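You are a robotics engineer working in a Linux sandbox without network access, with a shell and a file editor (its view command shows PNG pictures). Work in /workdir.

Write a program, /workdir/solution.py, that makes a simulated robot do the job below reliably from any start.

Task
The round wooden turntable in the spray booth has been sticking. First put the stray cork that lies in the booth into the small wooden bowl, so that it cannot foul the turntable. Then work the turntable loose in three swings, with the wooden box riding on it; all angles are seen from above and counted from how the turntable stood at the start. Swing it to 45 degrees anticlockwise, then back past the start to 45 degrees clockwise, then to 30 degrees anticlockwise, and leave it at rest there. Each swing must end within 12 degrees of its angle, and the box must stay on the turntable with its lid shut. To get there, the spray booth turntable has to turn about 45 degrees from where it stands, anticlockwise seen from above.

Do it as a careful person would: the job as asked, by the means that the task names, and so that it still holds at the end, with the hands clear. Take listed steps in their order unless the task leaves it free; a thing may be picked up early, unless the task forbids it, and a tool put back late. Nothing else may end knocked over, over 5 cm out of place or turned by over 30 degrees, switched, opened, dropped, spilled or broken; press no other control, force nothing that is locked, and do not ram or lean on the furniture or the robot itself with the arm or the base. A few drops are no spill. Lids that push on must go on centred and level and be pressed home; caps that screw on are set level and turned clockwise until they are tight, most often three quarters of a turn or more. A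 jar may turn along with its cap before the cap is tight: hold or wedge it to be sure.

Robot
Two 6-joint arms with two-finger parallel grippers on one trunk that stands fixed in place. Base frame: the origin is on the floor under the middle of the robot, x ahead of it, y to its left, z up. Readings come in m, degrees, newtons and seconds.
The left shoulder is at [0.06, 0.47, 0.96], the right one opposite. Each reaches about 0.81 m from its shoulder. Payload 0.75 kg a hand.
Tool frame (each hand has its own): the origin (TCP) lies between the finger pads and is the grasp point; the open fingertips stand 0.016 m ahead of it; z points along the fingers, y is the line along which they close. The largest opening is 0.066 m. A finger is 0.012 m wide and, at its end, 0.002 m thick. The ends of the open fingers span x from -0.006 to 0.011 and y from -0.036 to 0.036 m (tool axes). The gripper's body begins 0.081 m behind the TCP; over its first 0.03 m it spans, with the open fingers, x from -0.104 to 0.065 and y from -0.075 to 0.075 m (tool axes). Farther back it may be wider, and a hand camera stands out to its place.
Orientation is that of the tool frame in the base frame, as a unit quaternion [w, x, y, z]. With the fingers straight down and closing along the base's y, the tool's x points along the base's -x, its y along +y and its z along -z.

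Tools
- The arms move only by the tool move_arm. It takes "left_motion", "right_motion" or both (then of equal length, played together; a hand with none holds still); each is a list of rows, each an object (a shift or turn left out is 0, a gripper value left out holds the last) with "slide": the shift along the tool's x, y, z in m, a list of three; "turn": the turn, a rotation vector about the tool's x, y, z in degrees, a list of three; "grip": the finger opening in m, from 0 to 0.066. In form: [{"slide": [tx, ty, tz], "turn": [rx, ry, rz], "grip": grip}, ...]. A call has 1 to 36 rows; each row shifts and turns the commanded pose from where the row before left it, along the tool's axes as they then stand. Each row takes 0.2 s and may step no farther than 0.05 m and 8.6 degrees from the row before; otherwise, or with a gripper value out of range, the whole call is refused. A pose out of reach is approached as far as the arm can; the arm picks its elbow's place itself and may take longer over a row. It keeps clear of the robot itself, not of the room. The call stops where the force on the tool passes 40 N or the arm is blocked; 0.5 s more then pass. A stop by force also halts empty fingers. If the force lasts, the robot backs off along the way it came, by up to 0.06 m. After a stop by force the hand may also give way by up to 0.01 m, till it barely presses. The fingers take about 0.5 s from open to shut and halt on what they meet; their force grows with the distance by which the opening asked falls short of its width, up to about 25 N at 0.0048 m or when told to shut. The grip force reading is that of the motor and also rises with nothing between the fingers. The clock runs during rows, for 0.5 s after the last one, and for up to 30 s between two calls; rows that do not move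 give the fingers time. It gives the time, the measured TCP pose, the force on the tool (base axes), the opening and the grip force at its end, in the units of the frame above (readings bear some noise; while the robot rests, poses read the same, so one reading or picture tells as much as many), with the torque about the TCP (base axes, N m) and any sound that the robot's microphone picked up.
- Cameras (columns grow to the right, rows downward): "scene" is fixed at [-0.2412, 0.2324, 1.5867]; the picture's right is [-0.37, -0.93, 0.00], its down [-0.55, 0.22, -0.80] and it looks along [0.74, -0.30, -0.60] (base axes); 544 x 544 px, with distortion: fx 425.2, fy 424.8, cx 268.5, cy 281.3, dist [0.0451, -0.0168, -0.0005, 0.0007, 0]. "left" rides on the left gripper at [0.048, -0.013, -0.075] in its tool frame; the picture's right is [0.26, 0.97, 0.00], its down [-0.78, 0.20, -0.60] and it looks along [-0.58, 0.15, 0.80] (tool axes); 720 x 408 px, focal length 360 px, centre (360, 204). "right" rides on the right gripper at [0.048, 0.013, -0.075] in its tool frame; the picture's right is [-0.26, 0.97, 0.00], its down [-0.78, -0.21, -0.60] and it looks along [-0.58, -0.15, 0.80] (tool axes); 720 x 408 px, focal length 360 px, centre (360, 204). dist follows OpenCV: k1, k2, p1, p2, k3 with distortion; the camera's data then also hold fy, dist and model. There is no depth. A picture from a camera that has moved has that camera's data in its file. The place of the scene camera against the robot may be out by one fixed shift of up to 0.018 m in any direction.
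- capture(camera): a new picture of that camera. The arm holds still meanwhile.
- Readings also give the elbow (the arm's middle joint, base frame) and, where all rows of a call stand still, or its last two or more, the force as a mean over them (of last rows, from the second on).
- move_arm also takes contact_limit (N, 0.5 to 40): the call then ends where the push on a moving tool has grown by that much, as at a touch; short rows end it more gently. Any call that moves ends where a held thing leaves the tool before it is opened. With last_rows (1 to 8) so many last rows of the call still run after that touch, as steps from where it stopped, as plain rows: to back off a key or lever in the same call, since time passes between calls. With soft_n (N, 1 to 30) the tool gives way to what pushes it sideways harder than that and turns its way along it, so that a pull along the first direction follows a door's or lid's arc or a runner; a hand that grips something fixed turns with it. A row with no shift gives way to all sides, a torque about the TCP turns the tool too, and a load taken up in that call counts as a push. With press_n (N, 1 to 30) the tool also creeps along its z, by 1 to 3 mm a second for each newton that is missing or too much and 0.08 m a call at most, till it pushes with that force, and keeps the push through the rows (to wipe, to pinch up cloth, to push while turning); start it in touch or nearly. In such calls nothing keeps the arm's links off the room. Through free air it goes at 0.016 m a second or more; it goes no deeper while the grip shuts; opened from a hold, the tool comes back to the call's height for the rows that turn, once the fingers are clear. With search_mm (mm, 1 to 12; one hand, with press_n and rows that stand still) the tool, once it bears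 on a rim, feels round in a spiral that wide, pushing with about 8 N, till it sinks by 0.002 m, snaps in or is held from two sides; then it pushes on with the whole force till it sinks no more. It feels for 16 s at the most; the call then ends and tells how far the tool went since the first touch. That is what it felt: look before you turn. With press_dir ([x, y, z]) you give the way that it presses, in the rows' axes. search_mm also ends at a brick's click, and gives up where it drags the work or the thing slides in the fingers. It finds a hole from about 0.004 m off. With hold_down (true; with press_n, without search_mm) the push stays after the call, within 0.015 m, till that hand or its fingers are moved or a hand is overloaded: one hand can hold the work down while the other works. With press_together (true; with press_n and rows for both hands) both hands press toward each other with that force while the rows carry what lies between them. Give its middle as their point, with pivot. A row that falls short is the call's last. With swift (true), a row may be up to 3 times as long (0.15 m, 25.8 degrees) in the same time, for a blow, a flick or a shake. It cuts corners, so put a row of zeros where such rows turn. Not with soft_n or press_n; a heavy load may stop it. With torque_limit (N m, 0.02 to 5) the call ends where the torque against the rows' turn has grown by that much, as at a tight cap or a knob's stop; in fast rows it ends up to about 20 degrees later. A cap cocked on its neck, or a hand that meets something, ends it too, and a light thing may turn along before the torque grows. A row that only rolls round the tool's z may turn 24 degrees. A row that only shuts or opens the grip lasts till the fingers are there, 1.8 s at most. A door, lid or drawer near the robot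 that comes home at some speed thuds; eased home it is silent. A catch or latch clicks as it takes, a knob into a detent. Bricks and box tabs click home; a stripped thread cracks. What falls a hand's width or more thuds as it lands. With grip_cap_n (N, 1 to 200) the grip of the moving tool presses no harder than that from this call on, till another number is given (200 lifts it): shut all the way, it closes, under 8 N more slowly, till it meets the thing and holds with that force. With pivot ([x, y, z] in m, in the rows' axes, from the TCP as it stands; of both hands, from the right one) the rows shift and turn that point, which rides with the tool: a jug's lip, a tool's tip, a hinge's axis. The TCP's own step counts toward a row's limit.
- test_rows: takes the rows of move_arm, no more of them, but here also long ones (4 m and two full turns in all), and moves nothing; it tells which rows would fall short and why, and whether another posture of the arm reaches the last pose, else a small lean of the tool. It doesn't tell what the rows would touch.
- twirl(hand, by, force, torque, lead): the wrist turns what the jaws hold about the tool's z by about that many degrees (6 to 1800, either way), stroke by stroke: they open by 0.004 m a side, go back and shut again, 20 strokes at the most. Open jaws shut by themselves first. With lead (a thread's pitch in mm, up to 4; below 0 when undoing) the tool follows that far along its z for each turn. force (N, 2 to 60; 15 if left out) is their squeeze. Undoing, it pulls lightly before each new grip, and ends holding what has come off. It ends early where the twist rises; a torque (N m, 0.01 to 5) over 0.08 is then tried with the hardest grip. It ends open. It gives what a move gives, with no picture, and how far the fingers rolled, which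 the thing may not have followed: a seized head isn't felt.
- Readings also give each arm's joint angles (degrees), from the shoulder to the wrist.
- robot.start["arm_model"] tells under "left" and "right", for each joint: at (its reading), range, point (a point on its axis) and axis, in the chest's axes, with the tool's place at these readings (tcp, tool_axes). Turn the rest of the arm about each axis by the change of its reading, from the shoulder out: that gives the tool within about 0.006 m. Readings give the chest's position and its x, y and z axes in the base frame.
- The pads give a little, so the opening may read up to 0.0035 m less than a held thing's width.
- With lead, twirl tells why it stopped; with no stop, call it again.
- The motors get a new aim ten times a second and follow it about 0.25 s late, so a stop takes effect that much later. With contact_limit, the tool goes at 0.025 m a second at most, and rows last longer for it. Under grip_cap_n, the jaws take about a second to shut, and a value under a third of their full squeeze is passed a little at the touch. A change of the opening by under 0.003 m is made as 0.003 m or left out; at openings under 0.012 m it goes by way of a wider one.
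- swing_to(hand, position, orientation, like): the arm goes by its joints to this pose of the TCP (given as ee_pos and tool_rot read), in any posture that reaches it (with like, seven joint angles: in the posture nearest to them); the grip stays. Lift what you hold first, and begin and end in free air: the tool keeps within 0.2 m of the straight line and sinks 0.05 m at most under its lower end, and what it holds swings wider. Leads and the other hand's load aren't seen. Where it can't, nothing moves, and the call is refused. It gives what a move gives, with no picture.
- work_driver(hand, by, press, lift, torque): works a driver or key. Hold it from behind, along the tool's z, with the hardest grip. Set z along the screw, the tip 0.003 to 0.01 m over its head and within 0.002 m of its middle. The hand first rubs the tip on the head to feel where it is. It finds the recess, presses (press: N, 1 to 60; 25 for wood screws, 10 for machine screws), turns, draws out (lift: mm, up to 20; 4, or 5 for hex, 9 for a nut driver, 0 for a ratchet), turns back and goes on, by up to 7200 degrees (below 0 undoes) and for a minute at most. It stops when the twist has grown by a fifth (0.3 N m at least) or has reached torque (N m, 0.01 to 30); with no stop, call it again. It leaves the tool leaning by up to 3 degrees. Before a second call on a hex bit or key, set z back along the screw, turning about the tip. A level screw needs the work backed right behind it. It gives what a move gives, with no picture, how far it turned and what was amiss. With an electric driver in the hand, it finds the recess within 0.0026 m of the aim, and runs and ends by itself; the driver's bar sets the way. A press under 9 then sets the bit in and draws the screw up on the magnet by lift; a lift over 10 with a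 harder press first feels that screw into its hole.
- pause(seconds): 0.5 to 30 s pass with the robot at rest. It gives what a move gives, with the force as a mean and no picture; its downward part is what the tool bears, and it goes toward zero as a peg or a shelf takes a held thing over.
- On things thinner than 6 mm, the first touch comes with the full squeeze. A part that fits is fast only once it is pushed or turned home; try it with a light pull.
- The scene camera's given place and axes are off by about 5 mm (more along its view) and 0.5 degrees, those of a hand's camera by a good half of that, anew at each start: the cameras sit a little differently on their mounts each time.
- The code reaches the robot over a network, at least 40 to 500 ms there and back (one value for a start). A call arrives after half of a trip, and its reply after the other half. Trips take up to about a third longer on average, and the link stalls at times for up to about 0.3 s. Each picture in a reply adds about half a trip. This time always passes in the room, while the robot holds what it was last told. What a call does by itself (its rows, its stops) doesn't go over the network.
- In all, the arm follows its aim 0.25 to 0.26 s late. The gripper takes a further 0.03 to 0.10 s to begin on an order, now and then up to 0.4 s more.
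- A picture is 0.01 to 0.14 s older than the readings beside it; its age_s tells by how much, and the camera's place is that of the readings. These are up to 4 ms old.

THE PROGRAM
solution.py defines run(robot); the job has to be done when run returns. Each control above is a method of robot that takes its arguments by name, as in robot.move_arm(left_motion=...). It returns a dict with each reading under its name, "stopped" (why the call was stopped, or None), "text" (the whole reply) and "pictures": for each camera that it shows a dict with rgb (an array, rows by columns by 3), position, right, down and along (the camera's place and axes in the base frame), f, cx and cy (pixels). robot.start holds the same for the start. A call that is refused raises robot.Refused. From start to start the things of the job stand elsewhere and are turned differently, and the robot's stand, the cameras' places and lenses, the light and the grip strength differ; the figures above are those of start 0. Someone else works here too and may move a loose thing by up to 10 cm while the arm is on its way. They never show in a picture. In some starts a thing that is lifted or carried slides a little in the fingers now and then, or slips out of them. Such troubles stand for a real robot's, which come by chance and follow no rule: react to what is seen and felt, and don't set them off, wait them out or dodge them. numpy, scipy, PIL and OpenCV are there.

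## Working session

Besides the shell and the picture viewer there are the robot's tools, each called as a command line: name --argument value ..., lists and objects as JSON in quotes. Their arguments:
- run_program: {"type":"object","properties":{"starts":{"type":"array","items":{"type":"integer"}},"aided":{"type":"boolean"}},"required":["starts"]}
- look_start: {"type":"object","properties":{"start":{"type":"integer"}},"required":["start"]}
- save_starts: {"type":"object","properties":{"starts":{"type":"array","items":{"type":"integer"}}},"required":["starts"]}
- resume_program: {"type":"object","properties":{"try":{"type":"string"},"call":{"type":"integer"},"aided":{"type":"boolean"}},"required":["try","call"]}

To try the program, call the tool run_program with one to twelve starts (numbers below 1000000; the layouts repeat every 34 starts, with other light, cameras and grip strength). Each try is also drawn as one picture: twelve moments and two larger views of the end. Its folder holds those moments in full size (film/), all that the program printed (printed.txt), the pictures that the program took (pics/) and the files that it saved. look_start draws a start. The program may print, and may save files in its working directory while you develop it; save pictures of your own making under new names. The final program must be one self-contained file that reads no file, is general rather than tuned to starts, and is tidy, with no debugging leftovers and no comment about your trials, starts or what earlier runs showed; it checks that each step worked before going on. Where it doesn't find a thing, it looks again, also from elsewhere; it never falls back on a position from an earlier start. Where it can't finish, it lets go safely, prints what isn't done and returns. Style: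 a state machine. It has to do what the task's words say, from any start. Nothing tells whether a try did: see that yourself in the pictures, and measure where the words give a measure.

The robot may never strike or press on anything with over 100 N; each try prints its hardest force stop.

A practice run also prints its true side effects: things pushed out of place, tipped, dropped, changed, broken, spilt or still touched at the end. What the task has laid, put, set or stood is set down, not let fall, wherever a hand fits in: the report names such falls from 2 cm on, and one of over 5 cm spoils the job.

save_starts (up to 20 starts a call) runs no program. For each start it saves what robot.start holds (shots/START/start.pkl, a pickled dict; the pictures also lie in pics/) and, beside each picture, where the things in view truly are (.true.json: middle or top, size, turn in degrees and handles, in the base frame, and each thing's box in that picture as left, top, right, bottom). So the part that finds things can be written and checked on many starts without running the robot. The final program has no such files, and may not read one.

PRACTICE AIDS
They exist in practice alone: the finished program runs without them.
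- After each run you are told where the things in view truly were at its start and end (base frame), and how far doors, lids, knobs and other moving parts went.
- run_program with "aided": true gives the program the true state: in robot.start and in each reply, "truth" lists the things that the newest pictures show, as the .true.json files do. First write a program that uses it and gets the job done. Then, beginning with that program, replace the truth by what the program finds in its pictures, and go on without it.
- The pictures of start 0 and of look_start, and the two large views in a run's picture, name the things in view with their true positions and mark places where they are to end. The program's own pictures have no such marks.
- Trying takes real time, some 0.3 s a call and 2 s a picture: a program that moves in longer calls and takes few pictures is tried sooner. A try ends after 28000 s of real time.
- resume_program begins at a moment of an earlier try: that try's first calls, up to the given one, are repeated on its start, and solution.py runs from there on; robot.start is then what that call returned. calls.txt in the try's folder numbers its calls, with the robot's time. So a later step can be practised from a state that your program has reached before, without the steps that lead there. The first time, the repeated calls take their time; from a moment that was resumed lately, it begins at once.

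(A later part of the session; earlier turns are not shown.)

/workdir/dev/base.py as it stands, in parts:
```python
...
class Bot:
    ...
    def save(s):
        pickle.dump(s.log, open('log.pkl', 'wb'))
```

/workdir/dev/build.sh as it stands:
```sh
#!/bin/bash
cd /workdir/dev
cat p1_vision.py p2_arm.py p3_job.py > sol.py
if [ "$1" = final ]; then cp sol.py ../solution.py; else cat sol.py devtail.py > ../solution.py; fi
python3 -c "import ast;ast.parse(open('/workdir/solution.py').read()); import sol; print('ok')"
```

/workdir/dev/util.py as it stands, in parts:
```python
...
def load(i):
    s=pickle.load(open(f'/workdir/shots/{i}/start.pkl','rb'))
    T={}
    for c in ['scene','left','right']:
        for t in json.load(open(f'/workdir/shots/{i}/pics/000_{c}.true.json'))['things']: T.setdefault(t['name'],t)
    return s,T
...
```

run_program --starts '[24,25,26,27,28,29,30,31,32,33]' --aided false

```text
start 24: the program ran to its end; ended at 166 s after 102 calls; force stops 0; side effects: none; picture: runs/018_start24/film.png
truly, at the start (base frame, m): bottle cork middle [0.479, 0.049, 0.887], turned 178.0 degrees; nut bowl middle [0.633, -0.012, 0.891], turned -169.0 degrees; spray booth turntable middle [0.74, 0.25, 0.906], turned to 0.0 degrees (shut 0.0, open 360.0); spray booth fan switch middle [0.431, -0.18, 1.156], turned to -0.0 degrees (shut 0.0, open 50.0)
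truly, at the end (base frame, m): bottle cork middle [0.664, -0.008, 0.898], turned 121.0 degrees; nut bowl middle [0.644, -0.012, 0.891], turned -148.0 degrees; spray booth turntable middle [0.74, 0.25, 0.906], turned to 30.7 degrees (shut 0.0, open 360.0); spray booth fan switch middle [0.431, -0.18, 1.156], turned to -0.0 degrees (shut 0.0, open 50.0); keepsake box lid middle [0.738, 0.249, 0.996], turned to -0.0 degrees (shut 0.0, open 100.0); keepsake box middle [0.74, 0.25, 0.954], turned -59.0 degrees; settled paint tin middle [0.52, -0.45, 0.927], turned -90.0 degrees
truly, parts that move: spray booth turntable turns from 0 (shut) to 360 (open) degrees: 0 at the start, -50.1 to 46.1 on the way, 30.7 at the end; spray booth fan switch turns from 0 (shut) to 50 (open) degrees: -0 at the start, -0 to -0 on the way, -0 at the end; keepsake box lid turns from 0 (shut) to 100 (open) degrees: -0 at the start, -0 to -0 on the way, -0 at the end; lacquer spray can button slides from 0 (shut) to 3 (open) mm: -0 at the start, -0 to -0 on the way, -0 at the end
The swing to 45 degrees ended at 46.
The swing to -45 degrees ended at -47.
The swing to 30 degrees ended at 32.
Done: the cork is in the bowl and the turntable has made its three swings.

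start 25: the program ran to its end; ended at 150 s after 73 calls; force stops 0; side effects: none; picture: runs/018_start25/film.png
truly, at the start (base frame, m): bottle cork middle [0.425, 0.174, 0.887], turned -37.0 degrees; nut bowl middle [0.625, -0.009, 0.891], turned -124.0 degrees; spray booth turntable middle [0.64, 0.25, 0.906], turned to 0.0 degrees (shut 0.0, open 360.0); settled paint tin middle [0.42, -0.45, 0.927], turned -90.0 degrees; spray booth fan switch middle [0.331, -0.18, 1.156], turned to -0.0 degrees (shut 0.0, open 50.0); keepsake box lid middle [0.638, 0.25, 0.996], turned to -0.0 degrees (shut 0.0, open 100.0); tin shaker door middle [0.629, -0.454, 1.101], turned to 0.0 degrees (shut 0.0, open 110.0); keepsake box middle [0.64, 0.25, 0.954], turned -90.0 degrees; tin shaker stop button middle [0.634, -0.472, 0.912], slid to -0.0 (shut 0.0, open 0.004); tin shaker start button middle [0.634, -0.428, 0.912], slid to -0.0 (shut 0.0, open 0.004)
truly, at the end (base frame, m): bottle cork middle [0.632, -0.02, 0.894], turned -44.0 degrees; nut bowl middle [0.625, -0.009, 0.891], turned -124.0 degrees; spray booth turntable middle [0.64, 0.25, 0.906], turned to 29.6 degrees (shut 0.0, open 360.0); settled paint tin middle [0.42, -0.45, 0.927], turned -90.0 degrees; spray booth fan switch middle [0.331, -0.18, 1.156], turned to -0.0 degrees (shut 0.0, open 50.0); tin shaker door middle [0.629, -0.454, 1.101], turned to 0.0 degrees (shut 0.0, open 110.0); keepsake box lid middle [0.638, 0.249, 0.996], turned to -0.0 degrees (shut 0.0, open 100.0); keepsake box middle [0.64, 0.25, 0.954], turned -60.0 degrees; tin shaker stop button middle [0.634, -0.472, 0.912], slid to -0.0 (shut 0.0, open 0.004); tin shaker start button middle [0.634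, -0.428, 0.912], slid to -0.0 (shut 0.0, open 0.004)
truly, parts that move: spray booth turntable turns from 0 (shut) to 360 (open) degrees: 0 at the start, -47.4 to 47.2 on the way, 29.6 at the end; spray booth fan switch turns from 0 (shut) to 50 (open) degrees: -0 at the start, -0 to -0 on the way, -0 at the end; keepsake box lid turns from 0 (shut) to 100 (open) degrees: -0 at the start, -0 to -0 on the way, -0 at the end; tin shaker door turns from 0 (shut) to 110 (open) degrees: 0 at the start, 0 to 0 on the way, 0 at the end; tin shaker stop button slides from 0 (shut) to 4 (open) mm: -0 at the start, -0 to -0 on the way, -0 at the end; tin shaker start button slides from 0 (shut) to 4 (open) mm: -0 at the start, -0 to -0 on the way, -0 at the end; lacquer spray can button slides from 0 (shut) to 3 (open) mm: -0 at the start, -0 to -0 on the way, -0 at the end
The swing to 45 degrees ended at 46.
The swing to -45 degrees ended at -45.
The swing to 30 degrees ended at 31.
Done: the cork is in the bowl and the turntable has made its three swings.

start 26: the program ran to its end; ended at 149 s after 77 calls; force stops 0; side effects: none; picture: runs/018_start26/film.png
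truly, at the start (base frame, m): bottle cork middle [0.533, 0.341, 0.887], turned 142.0 degrees; nut bowl middle [0.556, 0.012, 0.891], turned 79.0 degrees; spray booth turntable middle [0.74, 0.25, 0.906], turned to 0.0 degrees (shut 0.0, open 360.0); spray booth fan switch middle [0.431, -0.18, 1.156], turned to -0.0 degrees (shut 0.0, open 50.0); settled paint tin middle [0.52, -0.45, 0.927], turned -90.0 degrees; keepsake box lid middle [0.738, 0.25, 0.996], turned to -0.0 degrees (shut 0.0, open 100.0); tin shaker door middle [0.729, -0.454, 1.101], turned to 0.0 degrees (shut 0.0, open 110.0); keepsake box middle [0.74, 0.25, 0.954], turned -90.0 degrees
truly, at the end (base frame, m): bottle cork middle [0.553, 0.009, 0.894], turned 114.0 degrees; nut bowl middle [0.556, 0.012, 0.891], turned 79.0 degrees; spray booth turntable middle [0.74, 0.25, 0.906], turned to 25.9 degrees (shut 0.0, open 360.0); spray booth fan switch middle [0.431, -0.18, 1.156], turned to -0.0 degrees (shut 0.0, open 50.0); settled paint tin middle [0.52, -0.45, 0.927], turned -90.0 degrees; keepsake box lid middle [0.738, 0.249, 0.996], turned to -0.0 degrees (shut 0.0, open 100.0); keepsake box middle [0.74, 0.25, 0.954], turned -64.0 degrees; tin shaker door middle [0.729, -0.454, 1.101], turned to 0.0 degrees (shut 0.0, open 110.0)
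truly, parts that move: spray booth turntable turns from 0 (shut) to 360 (open) degrees: 0 at the start, -46.1 to 45 on the way, 25.9 at the end; spray booth fan switch turns from 0 (shut) to 50 (open) degrees: -0 at the start, -0 to -0 on the way, -0 at the end; keepsake box lid turns from 0 (shut) to 100 (open) degrees: -0 at the start, -0 to -0 on the way, -0 at the end; tin shaker door turns from 0 (shut) to 110 (open) degrees: 0 at the start, 0 to 0 on the way, 0 at the end; lacquer spray can button slides from 0 (shut) to 3 (open) mm: -0 at the start, -0 to -0 on the way, -0 at the end
The swing to 45 degrees ended at 44.
The swing to -45 degrees ended at -41.
The swing to 30 degrees ended at 29.
Done: the cork is in the bowl and the turntable has made its three swings.

start 27: the program ran to its end; ended at 148 s after 74 calls; force stops 0; side effects: none; picture: runs/018_start27/film.png
truly, at the start (base frame, m): bottle cork middle [0.49, 0.123, 0.887], turned 173.0 degrees; nut bowl middle [0.554, -0.013, 0.891], turned 123.0 degrees; spray booth turntable middle [0.74, 0.25, 0.906], turned to 0.0 degrees (shut 0.0, open 360.0); spray booth fan switch middle [0.431, -0.18, 1.156], turned to -0.0 degrees (shut 0.0, open 50.0); keepsake box lid middle [0.738, 0.25, 0.996], turned to -0.0 degrees (shut 0.0, open 100.0); keepsake box middle [0.74, 0.25, 0.954], turned -90.0 degrees
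truly, at the end (base frame, m): bottle cork middle [0.555, -0.015, 0.894], turned 168.0 degrees; nut bowl middle [0.554, -0.013, 0.891], turned 123.0 degrees; spray booth turntable middle [0.74, 0.25, 0.906], turned to 30.0 degrees (shut 0.0, open 360.0); spray booth fan switch middle [0.431, -0.18, 1.156], turned to -0.0 degrees (shut 0.0, open 50.0); keepsake box lid middle [0.738, 0.249, 0.996], turned to -0.0 degrees (shut 0.0, open 100.0); keepsake box middle [0.74, 0.25, 0.954], turned -60.0 degrees; settled paint tin middle [0.52, -0.45, 0.927], turned -90.0 degrees
truly, parts that move: spray booth turntable turns from 0 (shut) to 360 (open) degrees: 0 at the start, -48.8 to 46.8 on the way, 30 at the end; spray booth fan switch turns from 0 (shut) to 50 (open) degrees: -0 at the start, -0 to -0 on the way, -0 at the end; keepsake box lid turns from 0 (shut) to 100 (open) degrees: -0 at the start, -0 to -0 on the way, -0 at the end; lacquer spray can button slides from 0 (shut) to 3 (open) mm: -0 at the start, -0 to -0 on the way, -0 at the end
The swing to 45 degrees ended at 44.
The swing to -45 degrees ended at -46.
The swing to 30 degrees ended at 29.
Done: the cork is in the bowl and the turntable has made its three swings.

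start 28: the program ran to its end; ended at 139 s after 78 calls; force stops 0; side effects: none; picture: runs/018_start28/film.png
truly, at the start (base frame, m): bottle cork middle [0.613, 0.02, 0.887], turned 20.0 degrees; nut bowl middle [0.463, -0.003, 0.891], turned 113.0 degrees; spray booth turntable middle [0.59, 0.3, 0.906], turned to 0.0 degrees (shut 0.0, open 360.0); settled paint tin middle [0.37, -0.4, 0.927], turned -90.0 degrees; keepsake box lid middle [0.588, 0.3, 0.996], turned to -0.0 degrees (shut 0.0, open 100.0); tin shaker door middle [0.579, -0.404, 1.101], turned to 0.0 degrees (shut 0.0, open 110.0); keepsake box middle [0.59, 0.3, 0.954], turned -90.0 degrees; spray booth fan switch middle [0.281, -0.13, 1.156], turned to -0.0 degrees (shut 0.0, open 50.0); tin shaker stop button middle [0.584, -0.422, 0.912], slid to -0.0 (shut 0.0, open 0.004); tin shaker start button middle [0.584, -0.378, 0.912], slid to -0.0 (shut 0.0, open 0.004); resin inlay tile middle [0.38, -0.8, 0.888], turned -82.0 degrees; curing box door middle [0.579, -0.805, 1.066], turned to 0.0 degrees (shut 0.0, open 110.0)
truly, at the end (base frame, m): bottle cork middle [0.46, -0.001, 0.894], turned 8.0 degrees; nut bowl middle [0.463, -0.003, 0.891], turned 113.0 degrees; spray booth turntable middle [0.59, 0.3, 0.906], turned to 29.8 degrees (shut 0.0, open 360.0); settled paint tin middle [0.37, -0.4, 0.927], turned -90.0 degrees; tin shaker door middle [0.579, -0.404, 1.101], turned to 0.0 degrees (shut 0.0, open 110.0); spray booth fan switch middle [0.281, -0.13, 1.156], turned to -0.0 degrees (shut 0.0, open 50.0); keepsake box lid middle [0.588, 0.299, 0.996], turned to -0.0 degrees (shut 0.0, open 100.0); tin shaker stop button middle [0.584, -0.422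, 0.912], slid to -0.0 (shut 0.0, open 0.004); tin shaker start button middle [0.584, -0.378, 0.912], slid to -0.0 (shut 0.0, open 0.004); keepsake box middle [0.59, 0.3, 0.954], turned -60.0 degrees; resin inlay tile middle [0.38, -0.8, 0.888], turned -82.0 degrees; curing box door middle [0.579, -0.805, 1.066], turned to 0.0 degrees (shut 0.0, open 110.0)
truly, parts that move: spray booth turntable turns from 0 (shut) to 360 (open) degrees: 0 at the start, -49 to 48.4 on the way, 29.8 at the end; keepsake box lid turns from 0 (shut) to 100 (open) degrees: -0 at the start, -0 to -0 on the way, -0 at the end; tin shaker door turns from 0 (shut) to 110 (open) degrees: 0 at the start, 0 to 0 on the way, 0 at the end; spray booth fan switch turns from 0 (shut) to 50 (open) degrees: -0 at the start, -0 to -0 on the way, -0 at the end; tin shaker stop button slides from 0 (shut) to 4 (open) mm: -0 at the start, -0 to -0 on the way, -0 at the end; tin shaker start button slides from 0 (shut) to 4 (open) mm: -0 at the start, -0 to -0 on the way, -0 at the end; curing box door turns from 0 (shut) to 110 (open) degrees: 0 at the start, 0 to 0 on the way, 0 at the end; lacquer spray can button slides from 0 (shut) to 3 (open) mm: -0 at the start, -0 to -0 on the way, -0 at the end
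The swing to 45 degrees ended at 47.
The swing to -45 degrees ended at -46.
The swing to 30 degrees ended at 31.
Done: the cork is in the bowl and the turntable has made its three swings.

start 29: the program ran to its end; ended at 143 s after 76 calls; force stops 0; side effects: none; picture: runs/018_start29/film.png
truly, at the start (base frame, m): bottle cork middle [0.498, -0.032, 0.887], turned 104.0 degrees; nut bowl middle [0.662, 0.028, 0.891], turned -55.0 degrees; spray booth turntable middle [0.59, 0.3, 0.906], turned to 0.0 degrees (shut 0.0, open 360.0); settled paint tin middle [0.37, -0.4, 0.927], turned -90.0 degrees; keepsake box lid middle [0.588, 0.3, 0.996], turned to -0.0 degrees (shut 0.0, open 100.0); tin shaker door middle [0.579, -0.404, 1.101], turned to 0.0 degrees (shut 0.0, open 110.0); keepsake box middle [0.59, 0.3, 0.954], turned -90.0 degrees; spray booth fan switch middle [0.281, -0.13, 1.156], turned to -0.0 degrees (shut 0.0, open 50.0); tin shaker stop button middle [0.584, -0.422, 0.912], slid to -0.0 (shut 0.0, open 0.004); tin shaker start button middle [0.584, -0.378, 0.912], slid to -0.0 (shut 0.0, open 0.004); resin inlay tile middle [0.38, -0.8, 0.888], turned -82.0 degrees; curing box door middle [0.579, -0.805, 1.066], turned to 0.0 degrees (shut 0.0, open 110.0)
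truly, at the end (base frame, m): bottle cork middle [0.668, 0.022, 0.894], turned 129.0 degrees; nut bowl middle [0.662, 0.028, 0.891], turned -55.0 degrees; spray booth turntable middle [0.59, 0.3, 0.906], turned to 28.4 degrees (shut 0.0, open 360.0); settled paint tin middle [0.37, -0.4, 0.927], turned -90.0 degrees; tin shaker door middle [0.579, -0.404, 1.101], turned to 0.0 degrees (shut 0.0, open 110.0); spray booth fan switch middle [0.281, -0.13, 1.156], turned to -0.0 degrees (shut 0.0, open 50.0); keepsake box lid middle [0.588, 0.299, 0.996], turned to -0.0 degrees (shut 0.0, open 100.0); tin shaker stop button middle [0.584, -0.422, 0.912], slid to -0.0 (shut 0.0, open 0.004); tin shaker start button middle [0.584, -0.378, 0.912], slid to -0.0 (shut 0.0, open 0.004); keepsake box middle [0.59, 0.3, 0.954], turned -62.0 degrees; resin inlay tile middle [0.38, -0.8, 0.888], turned -82.0 degrees; curing box door middle [0.579, -0.805, 1.066], turned to 0.0 degrees (shut 0.0, open 110.0)
truly, parts that move: spray booth turntable turns from 0 (shut) to 360 (open) degrees: 0 at the start, -47.1 to 46.5 on the way, 28.4 at the end; keepsake box lid turns from 0 (shut) to 100 (open) degrees: -0 at the start, -0 to -0 on the way, -0 at the end; tin shaker door turns from 0 (shut) to 110 (open) degrees: 0 at the start, 0 to 0 on the way, 0 at the end; spray booth fan switch turns from 0 (shut) to 50 (open) degrees: -0 at the start, -0 to -0 on the way, -0 at the end; tin shaker stop button slides from 0 (shut) to 4 (open) mm: -0 at the start, -0 to -0 on the way, -0 at the end; tin shaker start button slides from 0 (shut) to 4 (open) mm: -0 at the start, -0 to -0 on the way, -0 at the end; curing box door turns from 0 (shut) to 110 (open) degrees: 0 at the start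, 0 to 0 on the way, 0 at the end; lacquer spray can button slides from 0 (shut) to 3 (open) mm: -0 at the start, -0 to -0 on the way, -0 at the end
The swing to 45 degrees ended at 45.
The swing to -45 degrees ended at -46.
The swing to 30 degrees ended at 29.
Done: the cork is in the bowl and the turntable has made its three swings.

start 30: the program ran to its end; ended at 165 s after 84 calls; force stops 0; side effects: none; picture: runs/018_start30/film.png
truly, at the start (base frame, m): bottle cork middle [0.514, 0.09, 0.887], turned 80.0 degrees; nut bowl middle [0.597, -0.022, 0.891], turned 35.0 degrees; spray booth turntable middle [0.69, 0.25, 0.906], turned to 0.0 degrees (shut 0.0, open 360.0); settled paint tin middle [0.47, -0.45, 0.927], turned -90.0 degrees; spray booth fan switch middle [0.381, -0.18, 1.156], turned to -0.0 degrees (shut 0.0, open 50.0); tin shaker door middle [0.679, -0.454, 1.101], turned to 0.0 degrees (shut 0.0, open 110.0); keepsake box lid middle [0.688, 0.25, 0.996], turned to -0.0 degrees (shut 0.0, open 100.0)
truly, at the end (base frame, m): bottle cork middle [0.6, -0.027, 0.894], turned 93.0 degrees; nut bowl middle [0.597, -0.022, 0.891], turned 35.0 degrees; spray booth turntable middle [0.69, 0.25, 0.906], turned to 31.2 degrees (shut 0.0, open 360.0); settled paint tin middle [0.47, -0.45, 0.927], turned -90.0 degrees; spray booth fan switch middle [0.381, -0.18, 1.156], turned to -0.0 degrees (shut 0.0, open 50.0); keepsake box lid middle [0.688, 0.249, 0.996], turned to -0.0 degrees (shut 0.0, open 100.0); tin shaker door middle [0.679, -0.454, 1.101], turned to 0.0 degrees (shut 0.0, open 110.0); keepsake box middle [0.69, 0.25, 0.954], turned -59.0 degrees
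truly, parts that move: spray booth turntable turns from 0 (shut) to 360 (open) degrees: 0 at the start, -48.7 to 47.6 on the way, 31.2 at the end; spray booth fan switch turns from 0 (shut) to 50 (open) degrees: -0 at the start, -0 to -0 on the way, -0 at the end; tin shaker door turns from 0 (shut) to 110 (open) degrees: 0 at the start, 0 to 0 on the way, 0 at the end; keepsake box lid turns from 0 (shut) to 100 (open) degrees: -0 at the start, -0 to -0 on the way, -0 at the end; lacquer spray can button slides from 0 (shut) to 3 (open) mm: -0 at the start, -0 to -0 on the way, -0 at the end; tin shaker start button slides from 0 (shut) to 4 (open) mm: -0 at the start, -0 to -0 on the way, -0 at the end
The swing to 45 degrees ended at 46.
The swing to -45 degrees ended at -46.
The swing to 30 degrees ended at 32.
Done: the cork is in the bowl and the turntable has made its three swings.

start 31: the program ran to its end; ended at 159 s after 75 calls; force stops 0; side effects: none; picture: runs/018_start31/film.png
truly, at the start (base frame, m): bottle cork middle [0.519, 0.281, 0.887], turned 59.0 degrees; nut bowl middle [0.603, -0.079, 0.891], turned 167.0 degrees; spray booth turntable middle [0.74, 0.25, 0.906], turned to 0.0 degrees (shut 0.0, open 360.0); spray booth fan switch middle [0.431, -0.18, 1.156], turned to -0.0 degrees (shut 0.0, open 50.0); settled paint tin middle [0.52, -0.45, 0.927], turned -90.0 degrees; tin shaker door middle [0.729, -0.454, 1.101], turned to 0.0 degrees (shut 0.0, open 110.0); keepsake box lid middle [0.738, 0.25, 0.996], turned to -0.0 degrees (shut 0.0, open 100.0)
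truly, at the end (base frame, m): bottle cork middle [0.601, -0.082, 0.894], turned 41.0 degrees; nut bowl middle [0.603, -0.079, 0.891], turned 167.0 degrees; spray booth turntable middle [0.74, 0.25, 0.906], turned to 30.4 degrees (shut 0.0, open 360.0); spray booth fan switch middle [0.431, -0.18, 1.156], turned to -0.0 degrees (shut 0.0, open 50.0); settled paint tin middle [0.52, -0.45, 0.927], turned -90.0 degrees; keepsake box lid middle [0.738, 0.249, 0.996], turned to -0.0 degrees (shut 0.0, open 100.0); keepsake box middle [0.74, 0.25, 0.954], turned -60.0 degrees; tin shaker door middle [0.729, -0.454, 1.101], turned to 0.0 degrees (shut 0.0, open 110.0)
truly, parts that move: spray booth turntable turns from 0 (shut) to 360 (open) degrees: 0 at the start, -47.8 to 45.6 on the way, 30.4 at the end; spray booth fan switch turns from 0 (shut) to 50 (open) degrees: -0 at the start, -0 to -0 on the way, -0 at the end; tin shaker door turns from 0 (shut) to 110 (open) degrees: 0 at the start, 0 to 0 on the way, 0 at the end; keepsake box lid turns from 0 (shut) to 100 (open) degrees: -0 at the start, -0 to -0 on the way, -0 at the end; lacquer spray can button slides from 0 (shut) to 3 (open) mm: -0 at the start, -0 to -0 on the way, -0 at the end; tin shaker start button slides from 0 (shut) to 4 (open) mm: -0 at the start, -0 to -0 on the way, -0 at the end; tin shaker stop button slides from 0 (shut) to 4 (open) mm: -0 at the start, -0 to -0 on the way, -0 at the end
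The swing to 45 degrees ended at 44.
The swing to -45 degrees ended at -46.
The swing to 30 degrees ended at 30.
Done: the cork is in the bowl and the turntable has made its three swings.

start 32: the program ran to its end; ended at 143 s after 73 calls; force stops 0; side effects: none; picture: runs/018_start32/film.png
truly, at the start (base frame, m): bottle cork middle [0.51, 0.225, 0.887], turned 47.0 degrees; nut bowl middle [0.582, 0.045, 0.891], turned 125.0 degrees; spray booth turntable middle [0.74, 0.25, 0.906], turned to 0.0 degrees (shut 0.0, open 360.0); spray booth fan switch middle [0.431, -0.18, 1.156], turned to -0.0 degrees (shut 0.0, open 50.0); settled paint tin middle [0.52, -0.45, 0.927], turned -90.0 degrees; keepsake box lid middle [0.738, 0.25, 0.996], turned to -0.0 degrees (shut 0.0, open 100.0); tin shaker door middle [0.729, -0.454, 1.101], turned to 0.0 degrees (shut 0.0, open 110.0); keepsake box middle [0.74, 0.25, 0.954], turned -90.0 degrees
truly, at the end (base frame, m): bottle cork middle [0.582, 0.045, 0.894], turned 37.0 degrees; nut bowl middle [0.582, 0.045, 0.891], turned 125.0 degrees; spray booth turntable middle [0.74, 0.25, 0.906], turned to 30.3 degrees (shut 0.0, open 360.0); settled paint tin middle [0.52, -0.45, 0.927], turned -90.0 degrees; spray booth fan switch middle [0.431, -0.18, 1.156], turned to -0.0 degrees (shut 0.0, open 50.0); keepsake box lid middle [0.738, 0.249, 0.996], turned to -0.0 degrees (shut 0.0, open 100.0); keepsake box middle [0.74, 0.25, 0.954], turned -60.0 degrees; tin shaker door middle [0.729, -0.454, 1.101], turned to 0.0 degrees (shut 0.0, open 110.0)
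truly, parts that move: spray booth turntable turns from 0 (shut) to 360 (open) degrees: 0 at the start, -48.7 to 46.5 on the way, 30.3 at the end; spray booth fan switch turns from 0 (shut) to 50 (open) degrees: -0 at the start, -0 to -0 on the way, -0 at the end; keepsake box lid turns from 0 (shut) to 100 (open) degrees: -0 at the start, -0 to -0 on the way, -0 at the end; tin shaker door turns from 0 (shut) to 110 (open) degrees: 0 at the start, 0 to 0 on the way, 0 at the end; lacquer spray can button slides from 0 (shut) to 3 (open) mm: -0 at the start, -0 to -0 on the way, -0 at the end
The swing to 45 degrees ended at 44.
The swing to -45 degrees ended at -46.
The swing to 30 degrees ended at 31.
Done: the cork is in the bowl and the turntable has made its three swings.

start 33: the program ran to its end; ended at 147 s after 80 calls; force stops 0; side effects: none; picture: runs/018_start33/film.png
truly, at the start (base frame, m): bottle cork middle [0.558, 0.211, 0.887], turned 55.0 degrees; nut bowl middle [0.526, 0.042, 0.891], turned 83.0 degrees; spray booth turntable middle [0.74, 0.3, 0.906], turned to 0.0 degrees (shut 0.0, open 360.0); settled paint tin middle [0.52, -0.4, 0.927], turned -90.0 degrees; spray booth fan switch middle [0.431, -0.13, 1.156], turned to -0.0 degrees (shut 0.0, open 50.0); keepsake box lid middle [0.738, 0.3, 0.996], turned to -0.0 degrees (shut 0.0, open 100.0); keepsake box middle [0.74, 0.3, 0.954], turned -90.0 degrees; tin shaker door middle [0.729, -0.404, 1.101], turned to 0.0 degrees (shut 0.0, open 110.0)
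truly, at the end (base frame, m): bottle cork middle [0.522, 0.044, 0.894], turned 32.0 degrees; nut bowl middle [0.526, 0.042, 0.891], turned 83.0 degrees; spray booth turntable middle [0.74, 0.3, 0.906], turned to 30.6 degrees (shut 0.0, open 360.0); settled paint tin middle [0.52, -0.4, 0.927], turned -90.0 degrees; keepsake box lid middle [0.738, 0.299, 0.996], turned to -0.0 degrees (shut 0.0, open 100.0); spray booth fan switch middle [0.431, -0.13, 1.156], turned to -0.0 degrees (shut 0.0, open 50.0); keepsake box middle [0.74, 0.3, 0.954], turned -59.0 degrees; tin shaker door middle [0.729, -0.404, 1.101], turned to 0.0 degrees (shut 0.0, open 110.0)
truly, parts that move: spray booth turntable turns from 0 (shut) to 360 (open) degrees: 0 at the start, -49.7 to 45.8 on the way, 30.6 at the end; spray booth fan switch turns from 0 (shut) to 50 (open) degrees: -0 at the start, -0 to -0 on the way, -0 at the end; keepsake box lid turns from 0 (shut) to 100 (open) degrees: -0 at the start, -0 to -0 on the way, -0 at the end; tin shaker door turns from 0 (shut) to 110 (open) degrees: 0 at the start, 0 to 0 on the way, 0 at the end; lacquer spray can button slides from 0 (shut) to 3 (open) mm: -0 at the start, -0 to -0 on the way, -0 at the end
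The swing to 45 degrees ended at 45.
The swing to -45 degrees ended at -47.
The swing to 30 degrees ended at 32.
Done: the cork is in the bowl and the turntable has made its three swings.
```

View /workdir/runs/018_start24/film.png

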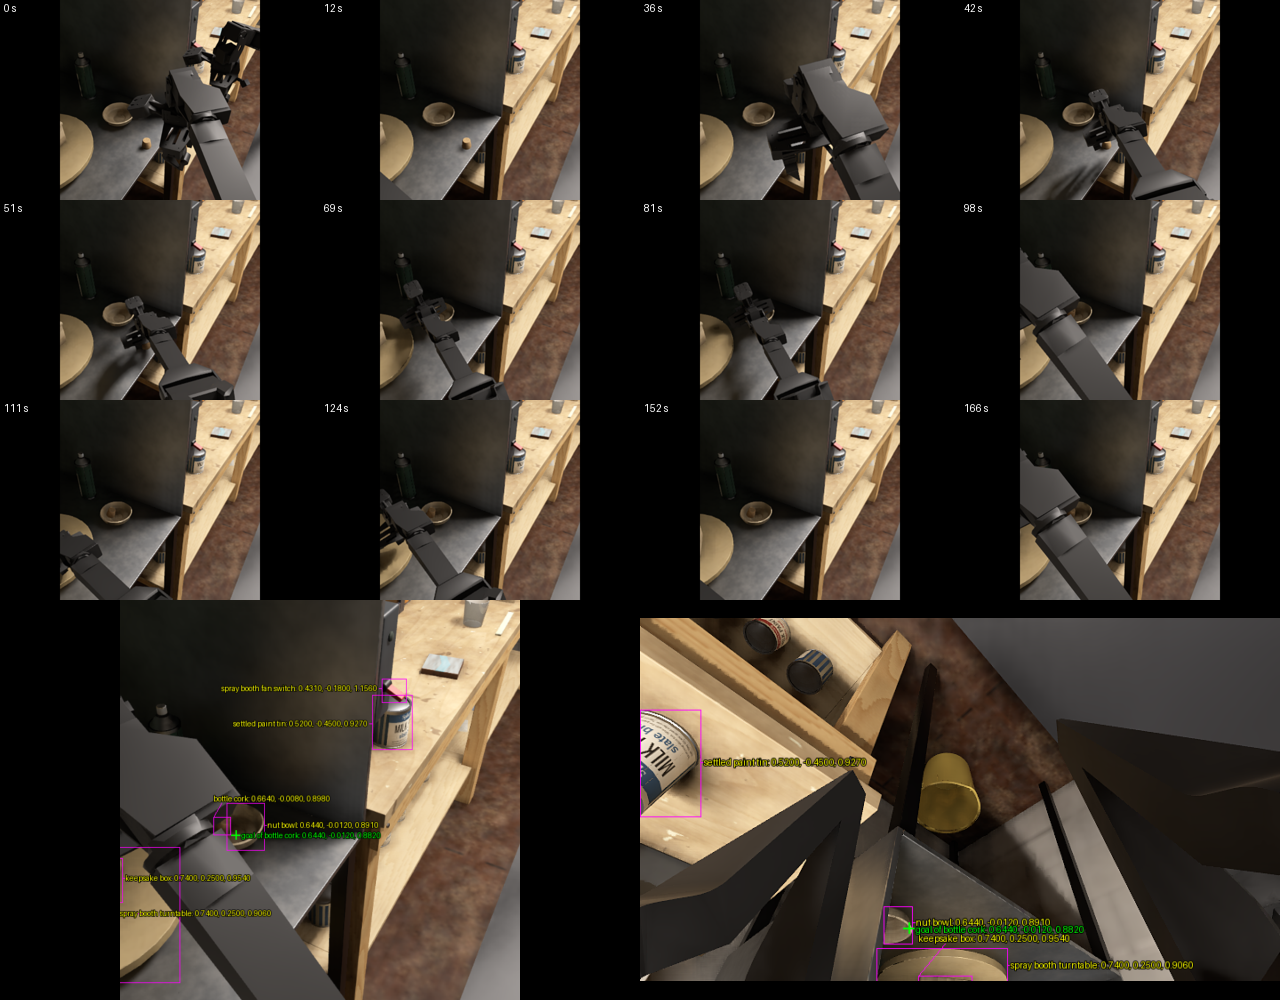

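```bash
cd /workdir/runs/018_start24; ls . pics film; cut -c1-260 calls.txt | sed -n 1,110p
```

```text
.:
calls.txt
film
film.png
pics
printed.txt
solution.py

film:
00_0s.png
01_12s.png
02_36s.png
03_42s.png
04_51s.png
05_69s.png
06_81s.png
07_98s.png
08_111s.png
09_124s.png
10_152s.png
11_166s.png

pics:
000_left.json
000_left.png
000_right.json
000_right.png
000_scene.json
000_scene.png
005_left.json
005_left.png
008_left.json
008_left.png
010_left.json
010_left.png
013_left.json
013_left.png
015_left.json
015_left.png
018_left.json
018_left.png
020_left.json
020_left.png
022_left.json
022_left.png
025_left.json
025_left.png
027_left.json
027_left.png
030_scene.json
030_scene.png
031_left.json
031_left.png
033_scene.json
033_scene.png
034_left.json
034_left.png
036_left.json
036_left.png
042_left.json
042_left.png
045_left.json
045_left.png
047_left.json
047_left.png
050_left.json
050_left.png
054_left.json
054_left.png
057_left.json
057_left.png
060_left.json
060_left.png
064_left.json
064_left.png
067_left.json
067_left.png
069_left.json
069_left.png
071_left.json
071_left.png
084_left.json
084_left.png
087_left.json
087_left.png
100_left.json
100_left.png
113_left.json
113_left.png
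125_left.json
125_left.png
1 0.8 s move_arm
2 5.5 s move_arm
3 7.7 s move_arm
4 7.8 s capture
5 12.3 s move_arm
6 12.4 s capture
7 16.0 s move_arm
8 16.1 s capture
9 19.6 s move_arm
10 19.7 s capture
11 22.8 s move_arm
12 22.9 s capture
13 28.1 s move_arm
14 28.2 s capture
15 29.6 s move_arm
16 29.7 s capture
17 31.1 s move_arm
18 31.3 s capture
19 36.1 s move_arm
20 36.3 s capture
21 39.5 s move_arm
22 39.6 s capture
23 41.7 s move_arm
24 41.8 s capture
25 42.2 s capture
26 43.9 s move_arm
27 44.0 s capture
28 44.5 s capture
29 46.5 s move_arm
30 46.7 s capture
31 50.7 s move_arm
32 51.6 s move_arm
33 53.0 s move_arm
34 55.1 s move_arm
35 55.2 s capture
36 56.9 s move_arm
37 57.0 s capture
38 58.4 s move_arm
39 58.5 s capture
40 60.0 s move_arm
41 61.1 s move_arm
42 61.2 s capture
43 62.6 s move_arm
44 63.7 s move_arm
45 63.8 s capture
46 65.6 s move_arm
47 67.1 s move_arm
48 67.3 s capture
49 69.1 s move_arm
50 69.2 s capture
51 70.5 s move_arm
52 71.8 s move_arm
53 73.0 s move_arm
54 73.1 s capture
55 75.3 s move_arm
56 75.4 s capture
57 77.3 s move_arm
58 77.4 s capture
59 79.2 s move_arm
60 79.4 s capture
61 80.8 s move_arm
62 82.2 s move_arm
63 83.2 s move_arm
64 84.3 s move_arm
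65 86.3 s move_arm
66 88.8 s move_arm
67 90.4 s move_arm
68 91.8 s move_arm
69 92.9 s move_arm
70 93.0 s capture
71 97.6 s move_arm
72 97.8 s capture
73 99.2 s move_arm
74 103.1 s move_arm
75 106.7 s move_arm
76 108.3 s move_arm
77 110.6 s move_arm
78 111.8 s move_arm
79 113.7 s move_arm
80 117.1 s move_arm
81 118.4 s move_arm
82 118.5 s capture
83 119.9 s move_arm
84 124.2 s move_arm
85 127.8 s move_arm
86 129.5 s move_arm
87 133.5 s move_arm
88 134.7 s move_arm
89 137.3 s move_arm
90 140.9 s move_arm
91 142.3 s move_arm
92 142.4 s capture
93 143.9 s move_arm
94 148.2 s move_arm
95 151.9 s move_arm
96 153.5 s move_arm
97 157.0 s move_arm
98 158.4 s move_arm
99 160.8 s move_arm
100 164.3 s move_arm
101 165.6 s move_arm
102 165.7 s capture
```

```bash
cd /workdir/runs/018_start24/pics; python3 -c "
from PIL import Image, ImageDraw
import json
names=['025','036','042','045','047','050','054','057','060','064','067','069','071','084']
W,H=480,272
im=Image.new('RGB',(W*3,H*5))
for i,n in enumerate(names):
    p=Image.open(n+'_left.png').convert('RGB').resize((W,H))
    p=p.point(lambda v:int(255*(v/255)**0.7))
    ImageDraw.Draw(p).text((4,4),n,fill=(255,255,0))
    im.paste(p,((i%3)*W,(i//3)*H))
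    j=json.load(open(n+'_left.json')); print(n,[round(x,3) for x in j['position']],[round(x,2) for x in j['along']])
im.save('/workdir/pics/a.png')
"
```

```text
025 [0.234, 0.314, 1.244] [0.5, -0.37, -0.78]
036 [0.419, 0.089, 0.938] [0.72, -0.52, -0.46]
042 [0.509, 0.066, 0.978] [0.83, -0.51, -0.23]
045 [0.55, 0.03, 0.948] [0.84, -0.53, 0.06]
047 [0.557, 0.056, 0.946] [0.87, -0.49, -0.03]
050 [0.574, 0.03, 0.939] [0.84, -0.5, 0.2]
054 [0.578, 0.056, 0.943] [0.87, -0.48, 0.07]
057 [0.595, 0.02, 0.928] [0.83, -0.47, 0.28]
060 [0.598, 0.059, 0.931] [0.87, -0.46, 0.17]
064 [0.62, 0.041, 0.927] [0.86, -0.44, 0.27]
067 [0.553, 0.093, 0.96] [0.88, -0.47, -0.07]
069 [0.554, 0.044, 0.96] [0.86, -0.51, 0.02]
071 [0.591, 0.03, 0.927] [0.83, -0.47, 0.28]
084 [0.515, 0.11, 1.034] [0.73, -0.64, -0.23]
```

View /workdir/pics/a.png

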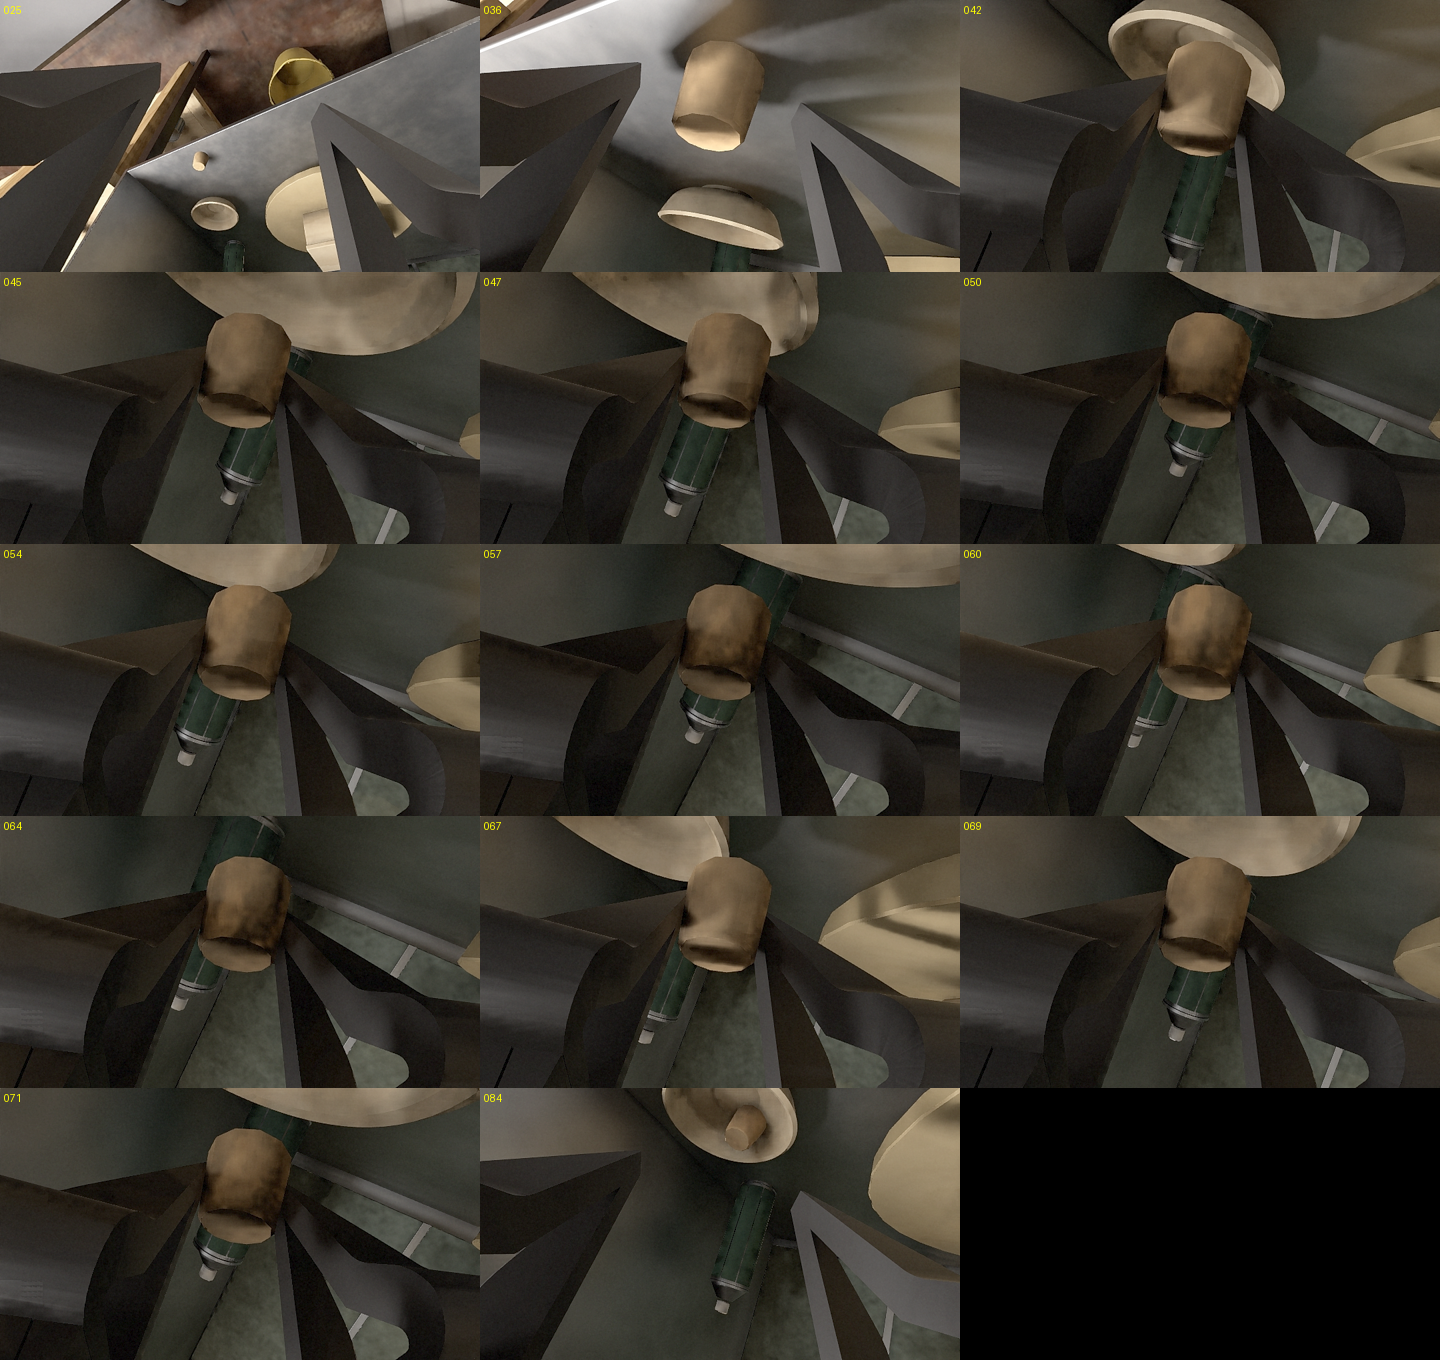

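```bash
cd /workdir/dev; cat devtail.py; cat lib.py; cat /workdir/runs/018_start24/pics/045_left.json; ls /workdir/runs | tr '\n' ' '
```

```text
DROP = 0
FAKE_BOWL = 0
_run = run
def run(robot):
    import pickle, io, contextlib, traceback, time
    log = [('start', robot.start)]; truth = {}; out = io.StringIO()
    class Spy:
        start, Refused = robot.start, robot.Refused
        def __getattr__(s, name):
            def call(**k):
                r = getattr(robot, name)(**k)
                st = [f.name for f in traceback.extract_stack() if f.name not in ('call','run','g','move','<module>','play','_run_code','_run_module_as_main')]
                tag = ('cap ' if name == 'capture' else 'move ') + '/'.join(st)
                log.append((tag, {**r, 'args': k}))
                if name == 'capture':
                    for t in r.get('truth', []): truth[t['name']] = t
                    g = lambda n, k: truth.get(n, {}).get(k)
                    print(len(log)-1, tag, '| cork', g('bottle cork', 'centre'), g('bottle cork', 'tilt'), 'bowl', g('nut bowl', 'centre'), 'tt', g('spray booth turntable', 'now'))
                else:
                    print(len(log)-1, tag, r['left_ee_pos'], 'F', r['left_contact_force'], r['left_finger_gap'], r['stopped'] or '', 't', r['clock'])
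                return r
            return call
    _move = Arm.move
    def move(self, *goals, **k):
        a = self.pose.position
        try: _move(self, *goals, **k)
        finally: print('#   err', (1000*(self.pose.position-goals[-1].position)).round(1), 'of', round(1000*np.linalg.norm(a-goals[-1].position)), 'lean %.0f spare %.3f' % (lean_of(self.pose), self.posture(self.pose)[0]))
    Arm.move = move
    _carry = Job.carry_to; dropped = []
    def carry_to(self, point, lean):
        if DROP and len(dropped) < DROP:
            dropped.append(1); here = self.arm.pose
            mid = at_height(here.position + (point-here.position)*np.random.default_rng(int(1e4*here.position[0])).uniform(0.0, 0.35), 0.95)
            self.arm.move(self.arm.shifted(at_height(here.position, 0.95)))
            self.arm.move(self.arm.pose_at(mid, lean_of(here)+58, veer=np.random.default_rng(int(1e4*here.position[1]**2)).uniform(-25, 25)))
            self.arm.grip(0.05); self.arm.grip(0); print('forced drop')
            return False
        return _carry(self, point, lean)
    Job.carry_to = carry_to
    _take = Job.take_cork; faked = []
    def take_cork(self):
        nxt = _take(self)
        if FAKE_BOWL and self.hold is not None and not faked:
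            faked.append(1); rng = np.random.default_rng(int(1e4*self.cork[0]))
            for _ in range(200):
                p = self.booth.bowl + rng.uniform(0.06, 0.1)*level(rng.uniform(0, 360))
                if apart(p, self.booth.disc) > 0.23 and self.booth.inside(p, 0.06) and apart(p, self.arm.shoulder) < 0.76: break
            print('fake bowl offset', (p-self.booth.bowl).round(3)); self.booth.bowl = p
        return nxt
    Job.take_cork = take_cork
    def spy(cls, name, show):
        f = getattr(cls, name)
        def g(self, *a, **k):
            r = f(self, *a, **k); print('#', name, show(self, r)); return r
        g.__name__ = name; setattr(cls, name, g)
    spy(Job, 'note_cork', lambda s, r: (r, s.cork, s.cork_heading, 'tool', s.arm.pose.rotation.T@(s.cork-s.arm.pose.position) if r else 0))
    spy(Job, 'plan_grasp', lambda s, r: (r, round(s.booth.clearance(s.grasp_pose(r), r.opening), 3), round(floor_clearance(s.grasp_pose(r), r.opening), 3)))
    spy(Job, 'see_bowl', lambda s, r: (r, s.booth.bowl))
    spy(Job, 'see_bowl_holding', lambda s, r: (r, s.booth.bowl, s.hold.middle))
    spy(Job, 'plan_release', lambda s, r: (r.position, round(lean_of(r)), 'drop', round(r.position[2]-s.cork_bottom(r.rotation)-(s.booth.bowl[2]-0.03), 3)))
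    spy(Job, 'see_box', lambda s, r: (r, 'arc', s.arc, 'disc', s.booth.disc))
    np.set_printoptions(precision=4, suppress=True, legacy='1.25')
    try:
        with contextlib.redirect_stdout(out):
            _run(Spy())
    finally:
        open('trace.txt', 'w').write(out.getvalue())
        pickle.dump(log, open('log.pkl', 'wb'))
        print('\n'.join(l[:150] for l in out.getvalue().splitlines() if not l[:1].isdigit() and not l.startswith('#')))
from util import *; from sol import *
np.set_printoptions(precision=1,suppress=True,linewidth=200,legacy='1.25')
def pose(last):
    w,x,y,z=last['left_tool_rot']; return Pose(np.array(last['left_ee_pos']),Rotation.from_quat([x,y,z,w]).as_matrix())
def views(run):
    """index -> (tag, view, picture, truth, pose, gap), mount"""
    L=pickle.load(open(f'/workdir/runs/{run}/log.pkl','rb')); T={}; out={}; last={}; m=Mount()
    for k,(t,r) in enumerate(L):
        last={**last,**r}
        for x in r.get('truth',[]): T[x['name']]=x
        if k and 'left' in r.get('pictures',{}):
            p=r['pictures']['left']; v=View(p); po=pose(last); gap=last['left_finger_gap']
            if m.pictures<4 and gap>OPEN-0.001: m.learn(v,po)
            v.origin+=po.rotation@m.shift
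            for c in finger_corners(gap): v.hide(c@po.rotation.T+po.position,10)
            out[k]=(t,v,p,dict(T),po,gap)
    return out,m
{"position": [0.5499, 0.0302, 0.9482], "right": [0.5328, 0.8167, -0.2218], "down": [0.0665, 0.221, 0.973], "along": [0.8436, -0.5332, 0.0635], "f": 360.3, "cx": 360.0, "cy": 204.0, "age_s": 0.115}003_start16 004_start0 004_start2 005_start18 005_start21 005_start3 006_start18 006_start21 006_start3 007_start0 007_start2 008_start11 008_start14 008_start19 008_start5 009_start1 009_start11 009_start3 009_start4 009_start6 009_start7 009_start8 009_start9 010_start1 010_start10 010_start11 010_start12 010_start13 010_start9 011_start1 011_start15 011_start16 011_start17 011_start18 011_start20 011_start21 011_start22 011_start23 012_start15 012_start19 012_start2 012_start4 012_start7 012_start9 013_start36 013_start38 013_start41 013_start49 014_start34 014_start37 014_start39 014_start40 014_start42 014_start48 015_start3401 015_start3402 015_start3406 015_start3409 015_start3410 015_start3411 015_start3412 015_start3413 015_start3416 015_start3417 015_start3418 015_start3419 016_start3401 016_start3402 016_start3411 016_start3412 017_start6802 017_start6803 017_start6805 017_start6811 017_start6814 017_start6817 017_start6820 017_start6821 017_start6822 017_start6823 018_start24 018_start25 018_start26 018_start27 018_start28 018_start29 018_start30 018_start31 018_start32 018_start33 
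```

```bash
cd /workdir/dev; cp /workdir/solution.py /workdir/dev/final_v1.py; ./build.sh
```

```text
ok
```

run_program --starts '[24]' --aided true

```text
start 24: the program ran to its end; ended at 72 s after 45 calls; force stops 0; side effects: none; picture: runs/019_start24/film.png
truly, at the start (base frame, m): bottle cork middle [0.479, 0.049, 0.887], turned 178.0 degrees; nut bowl middle [0.633, -0.012, 0.891], turned -169.0 degrees; spray booth turntable middle [0.74, 0.25, 0.906], turned to 0.0 degrees (shut 0.0, open 360.0); spray booth fan switch middle [0.431, -0.18, 1.156], turned to -0.0 degrees (shut 0.0, open 50.0)
truly, at the end (base frame, m): bottle cork middle [0.474, 0.05, 0.887], turned 178.0 degrees; nut bowl middle [0.633, -0.012, 0.891], turned -169.0 degrees; spray booth turntable middle [0.74, 0.25, 0.906], turned to 0.0 degrees (shut 0.0, open 360.0); spray booth fan switch middle [0.431, -0.18, 1.156], turned to -0.0 degrees (shut 0.0, open 50.0); keepsake box lid middle [0.738, 0.25, 0.996], turned to -0.0 degrees (shut 0.0, open 100.0); keepsake box middle [0.74, 0.25, 0.954], turned -90.0 degrees; lacquer spray can button middle [0.824, -0.07, 1.06], slid to -0.0 (shut 0.0, open 0.003); lacquer spray can middle [0.824, -0.07, 0.961], turned 90.0 degrees; settled paint tin middle [0.52, -0.45, 0.927], turned -90.0 degrees
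truly, parts that move: spray booth turntable turns from 0 (shut) to 360 (open) degrees: 0 at the start, 0 to 0 on the way, 0 at the end; spray booth fan switch turns from 0 (shut) to 50 (open) degrees: -0 at the start, -0 to -0 on the way, -0 at the end; keepsake box lid turns from 0 (shut) to 100 (open) degrees: -0 at the start, -0 to -0 on the way, -0 at the end; lacquer spray can button slides from 0 (shut) to 3 (open) mm: -0 at the start, -0 to -0 on the way, -0 at the end
Not done: the bowl stands out of reach; the cork is not in the bowl; the swing to 45 degrees was not made; the swing to -45 degrees was not made; the
```

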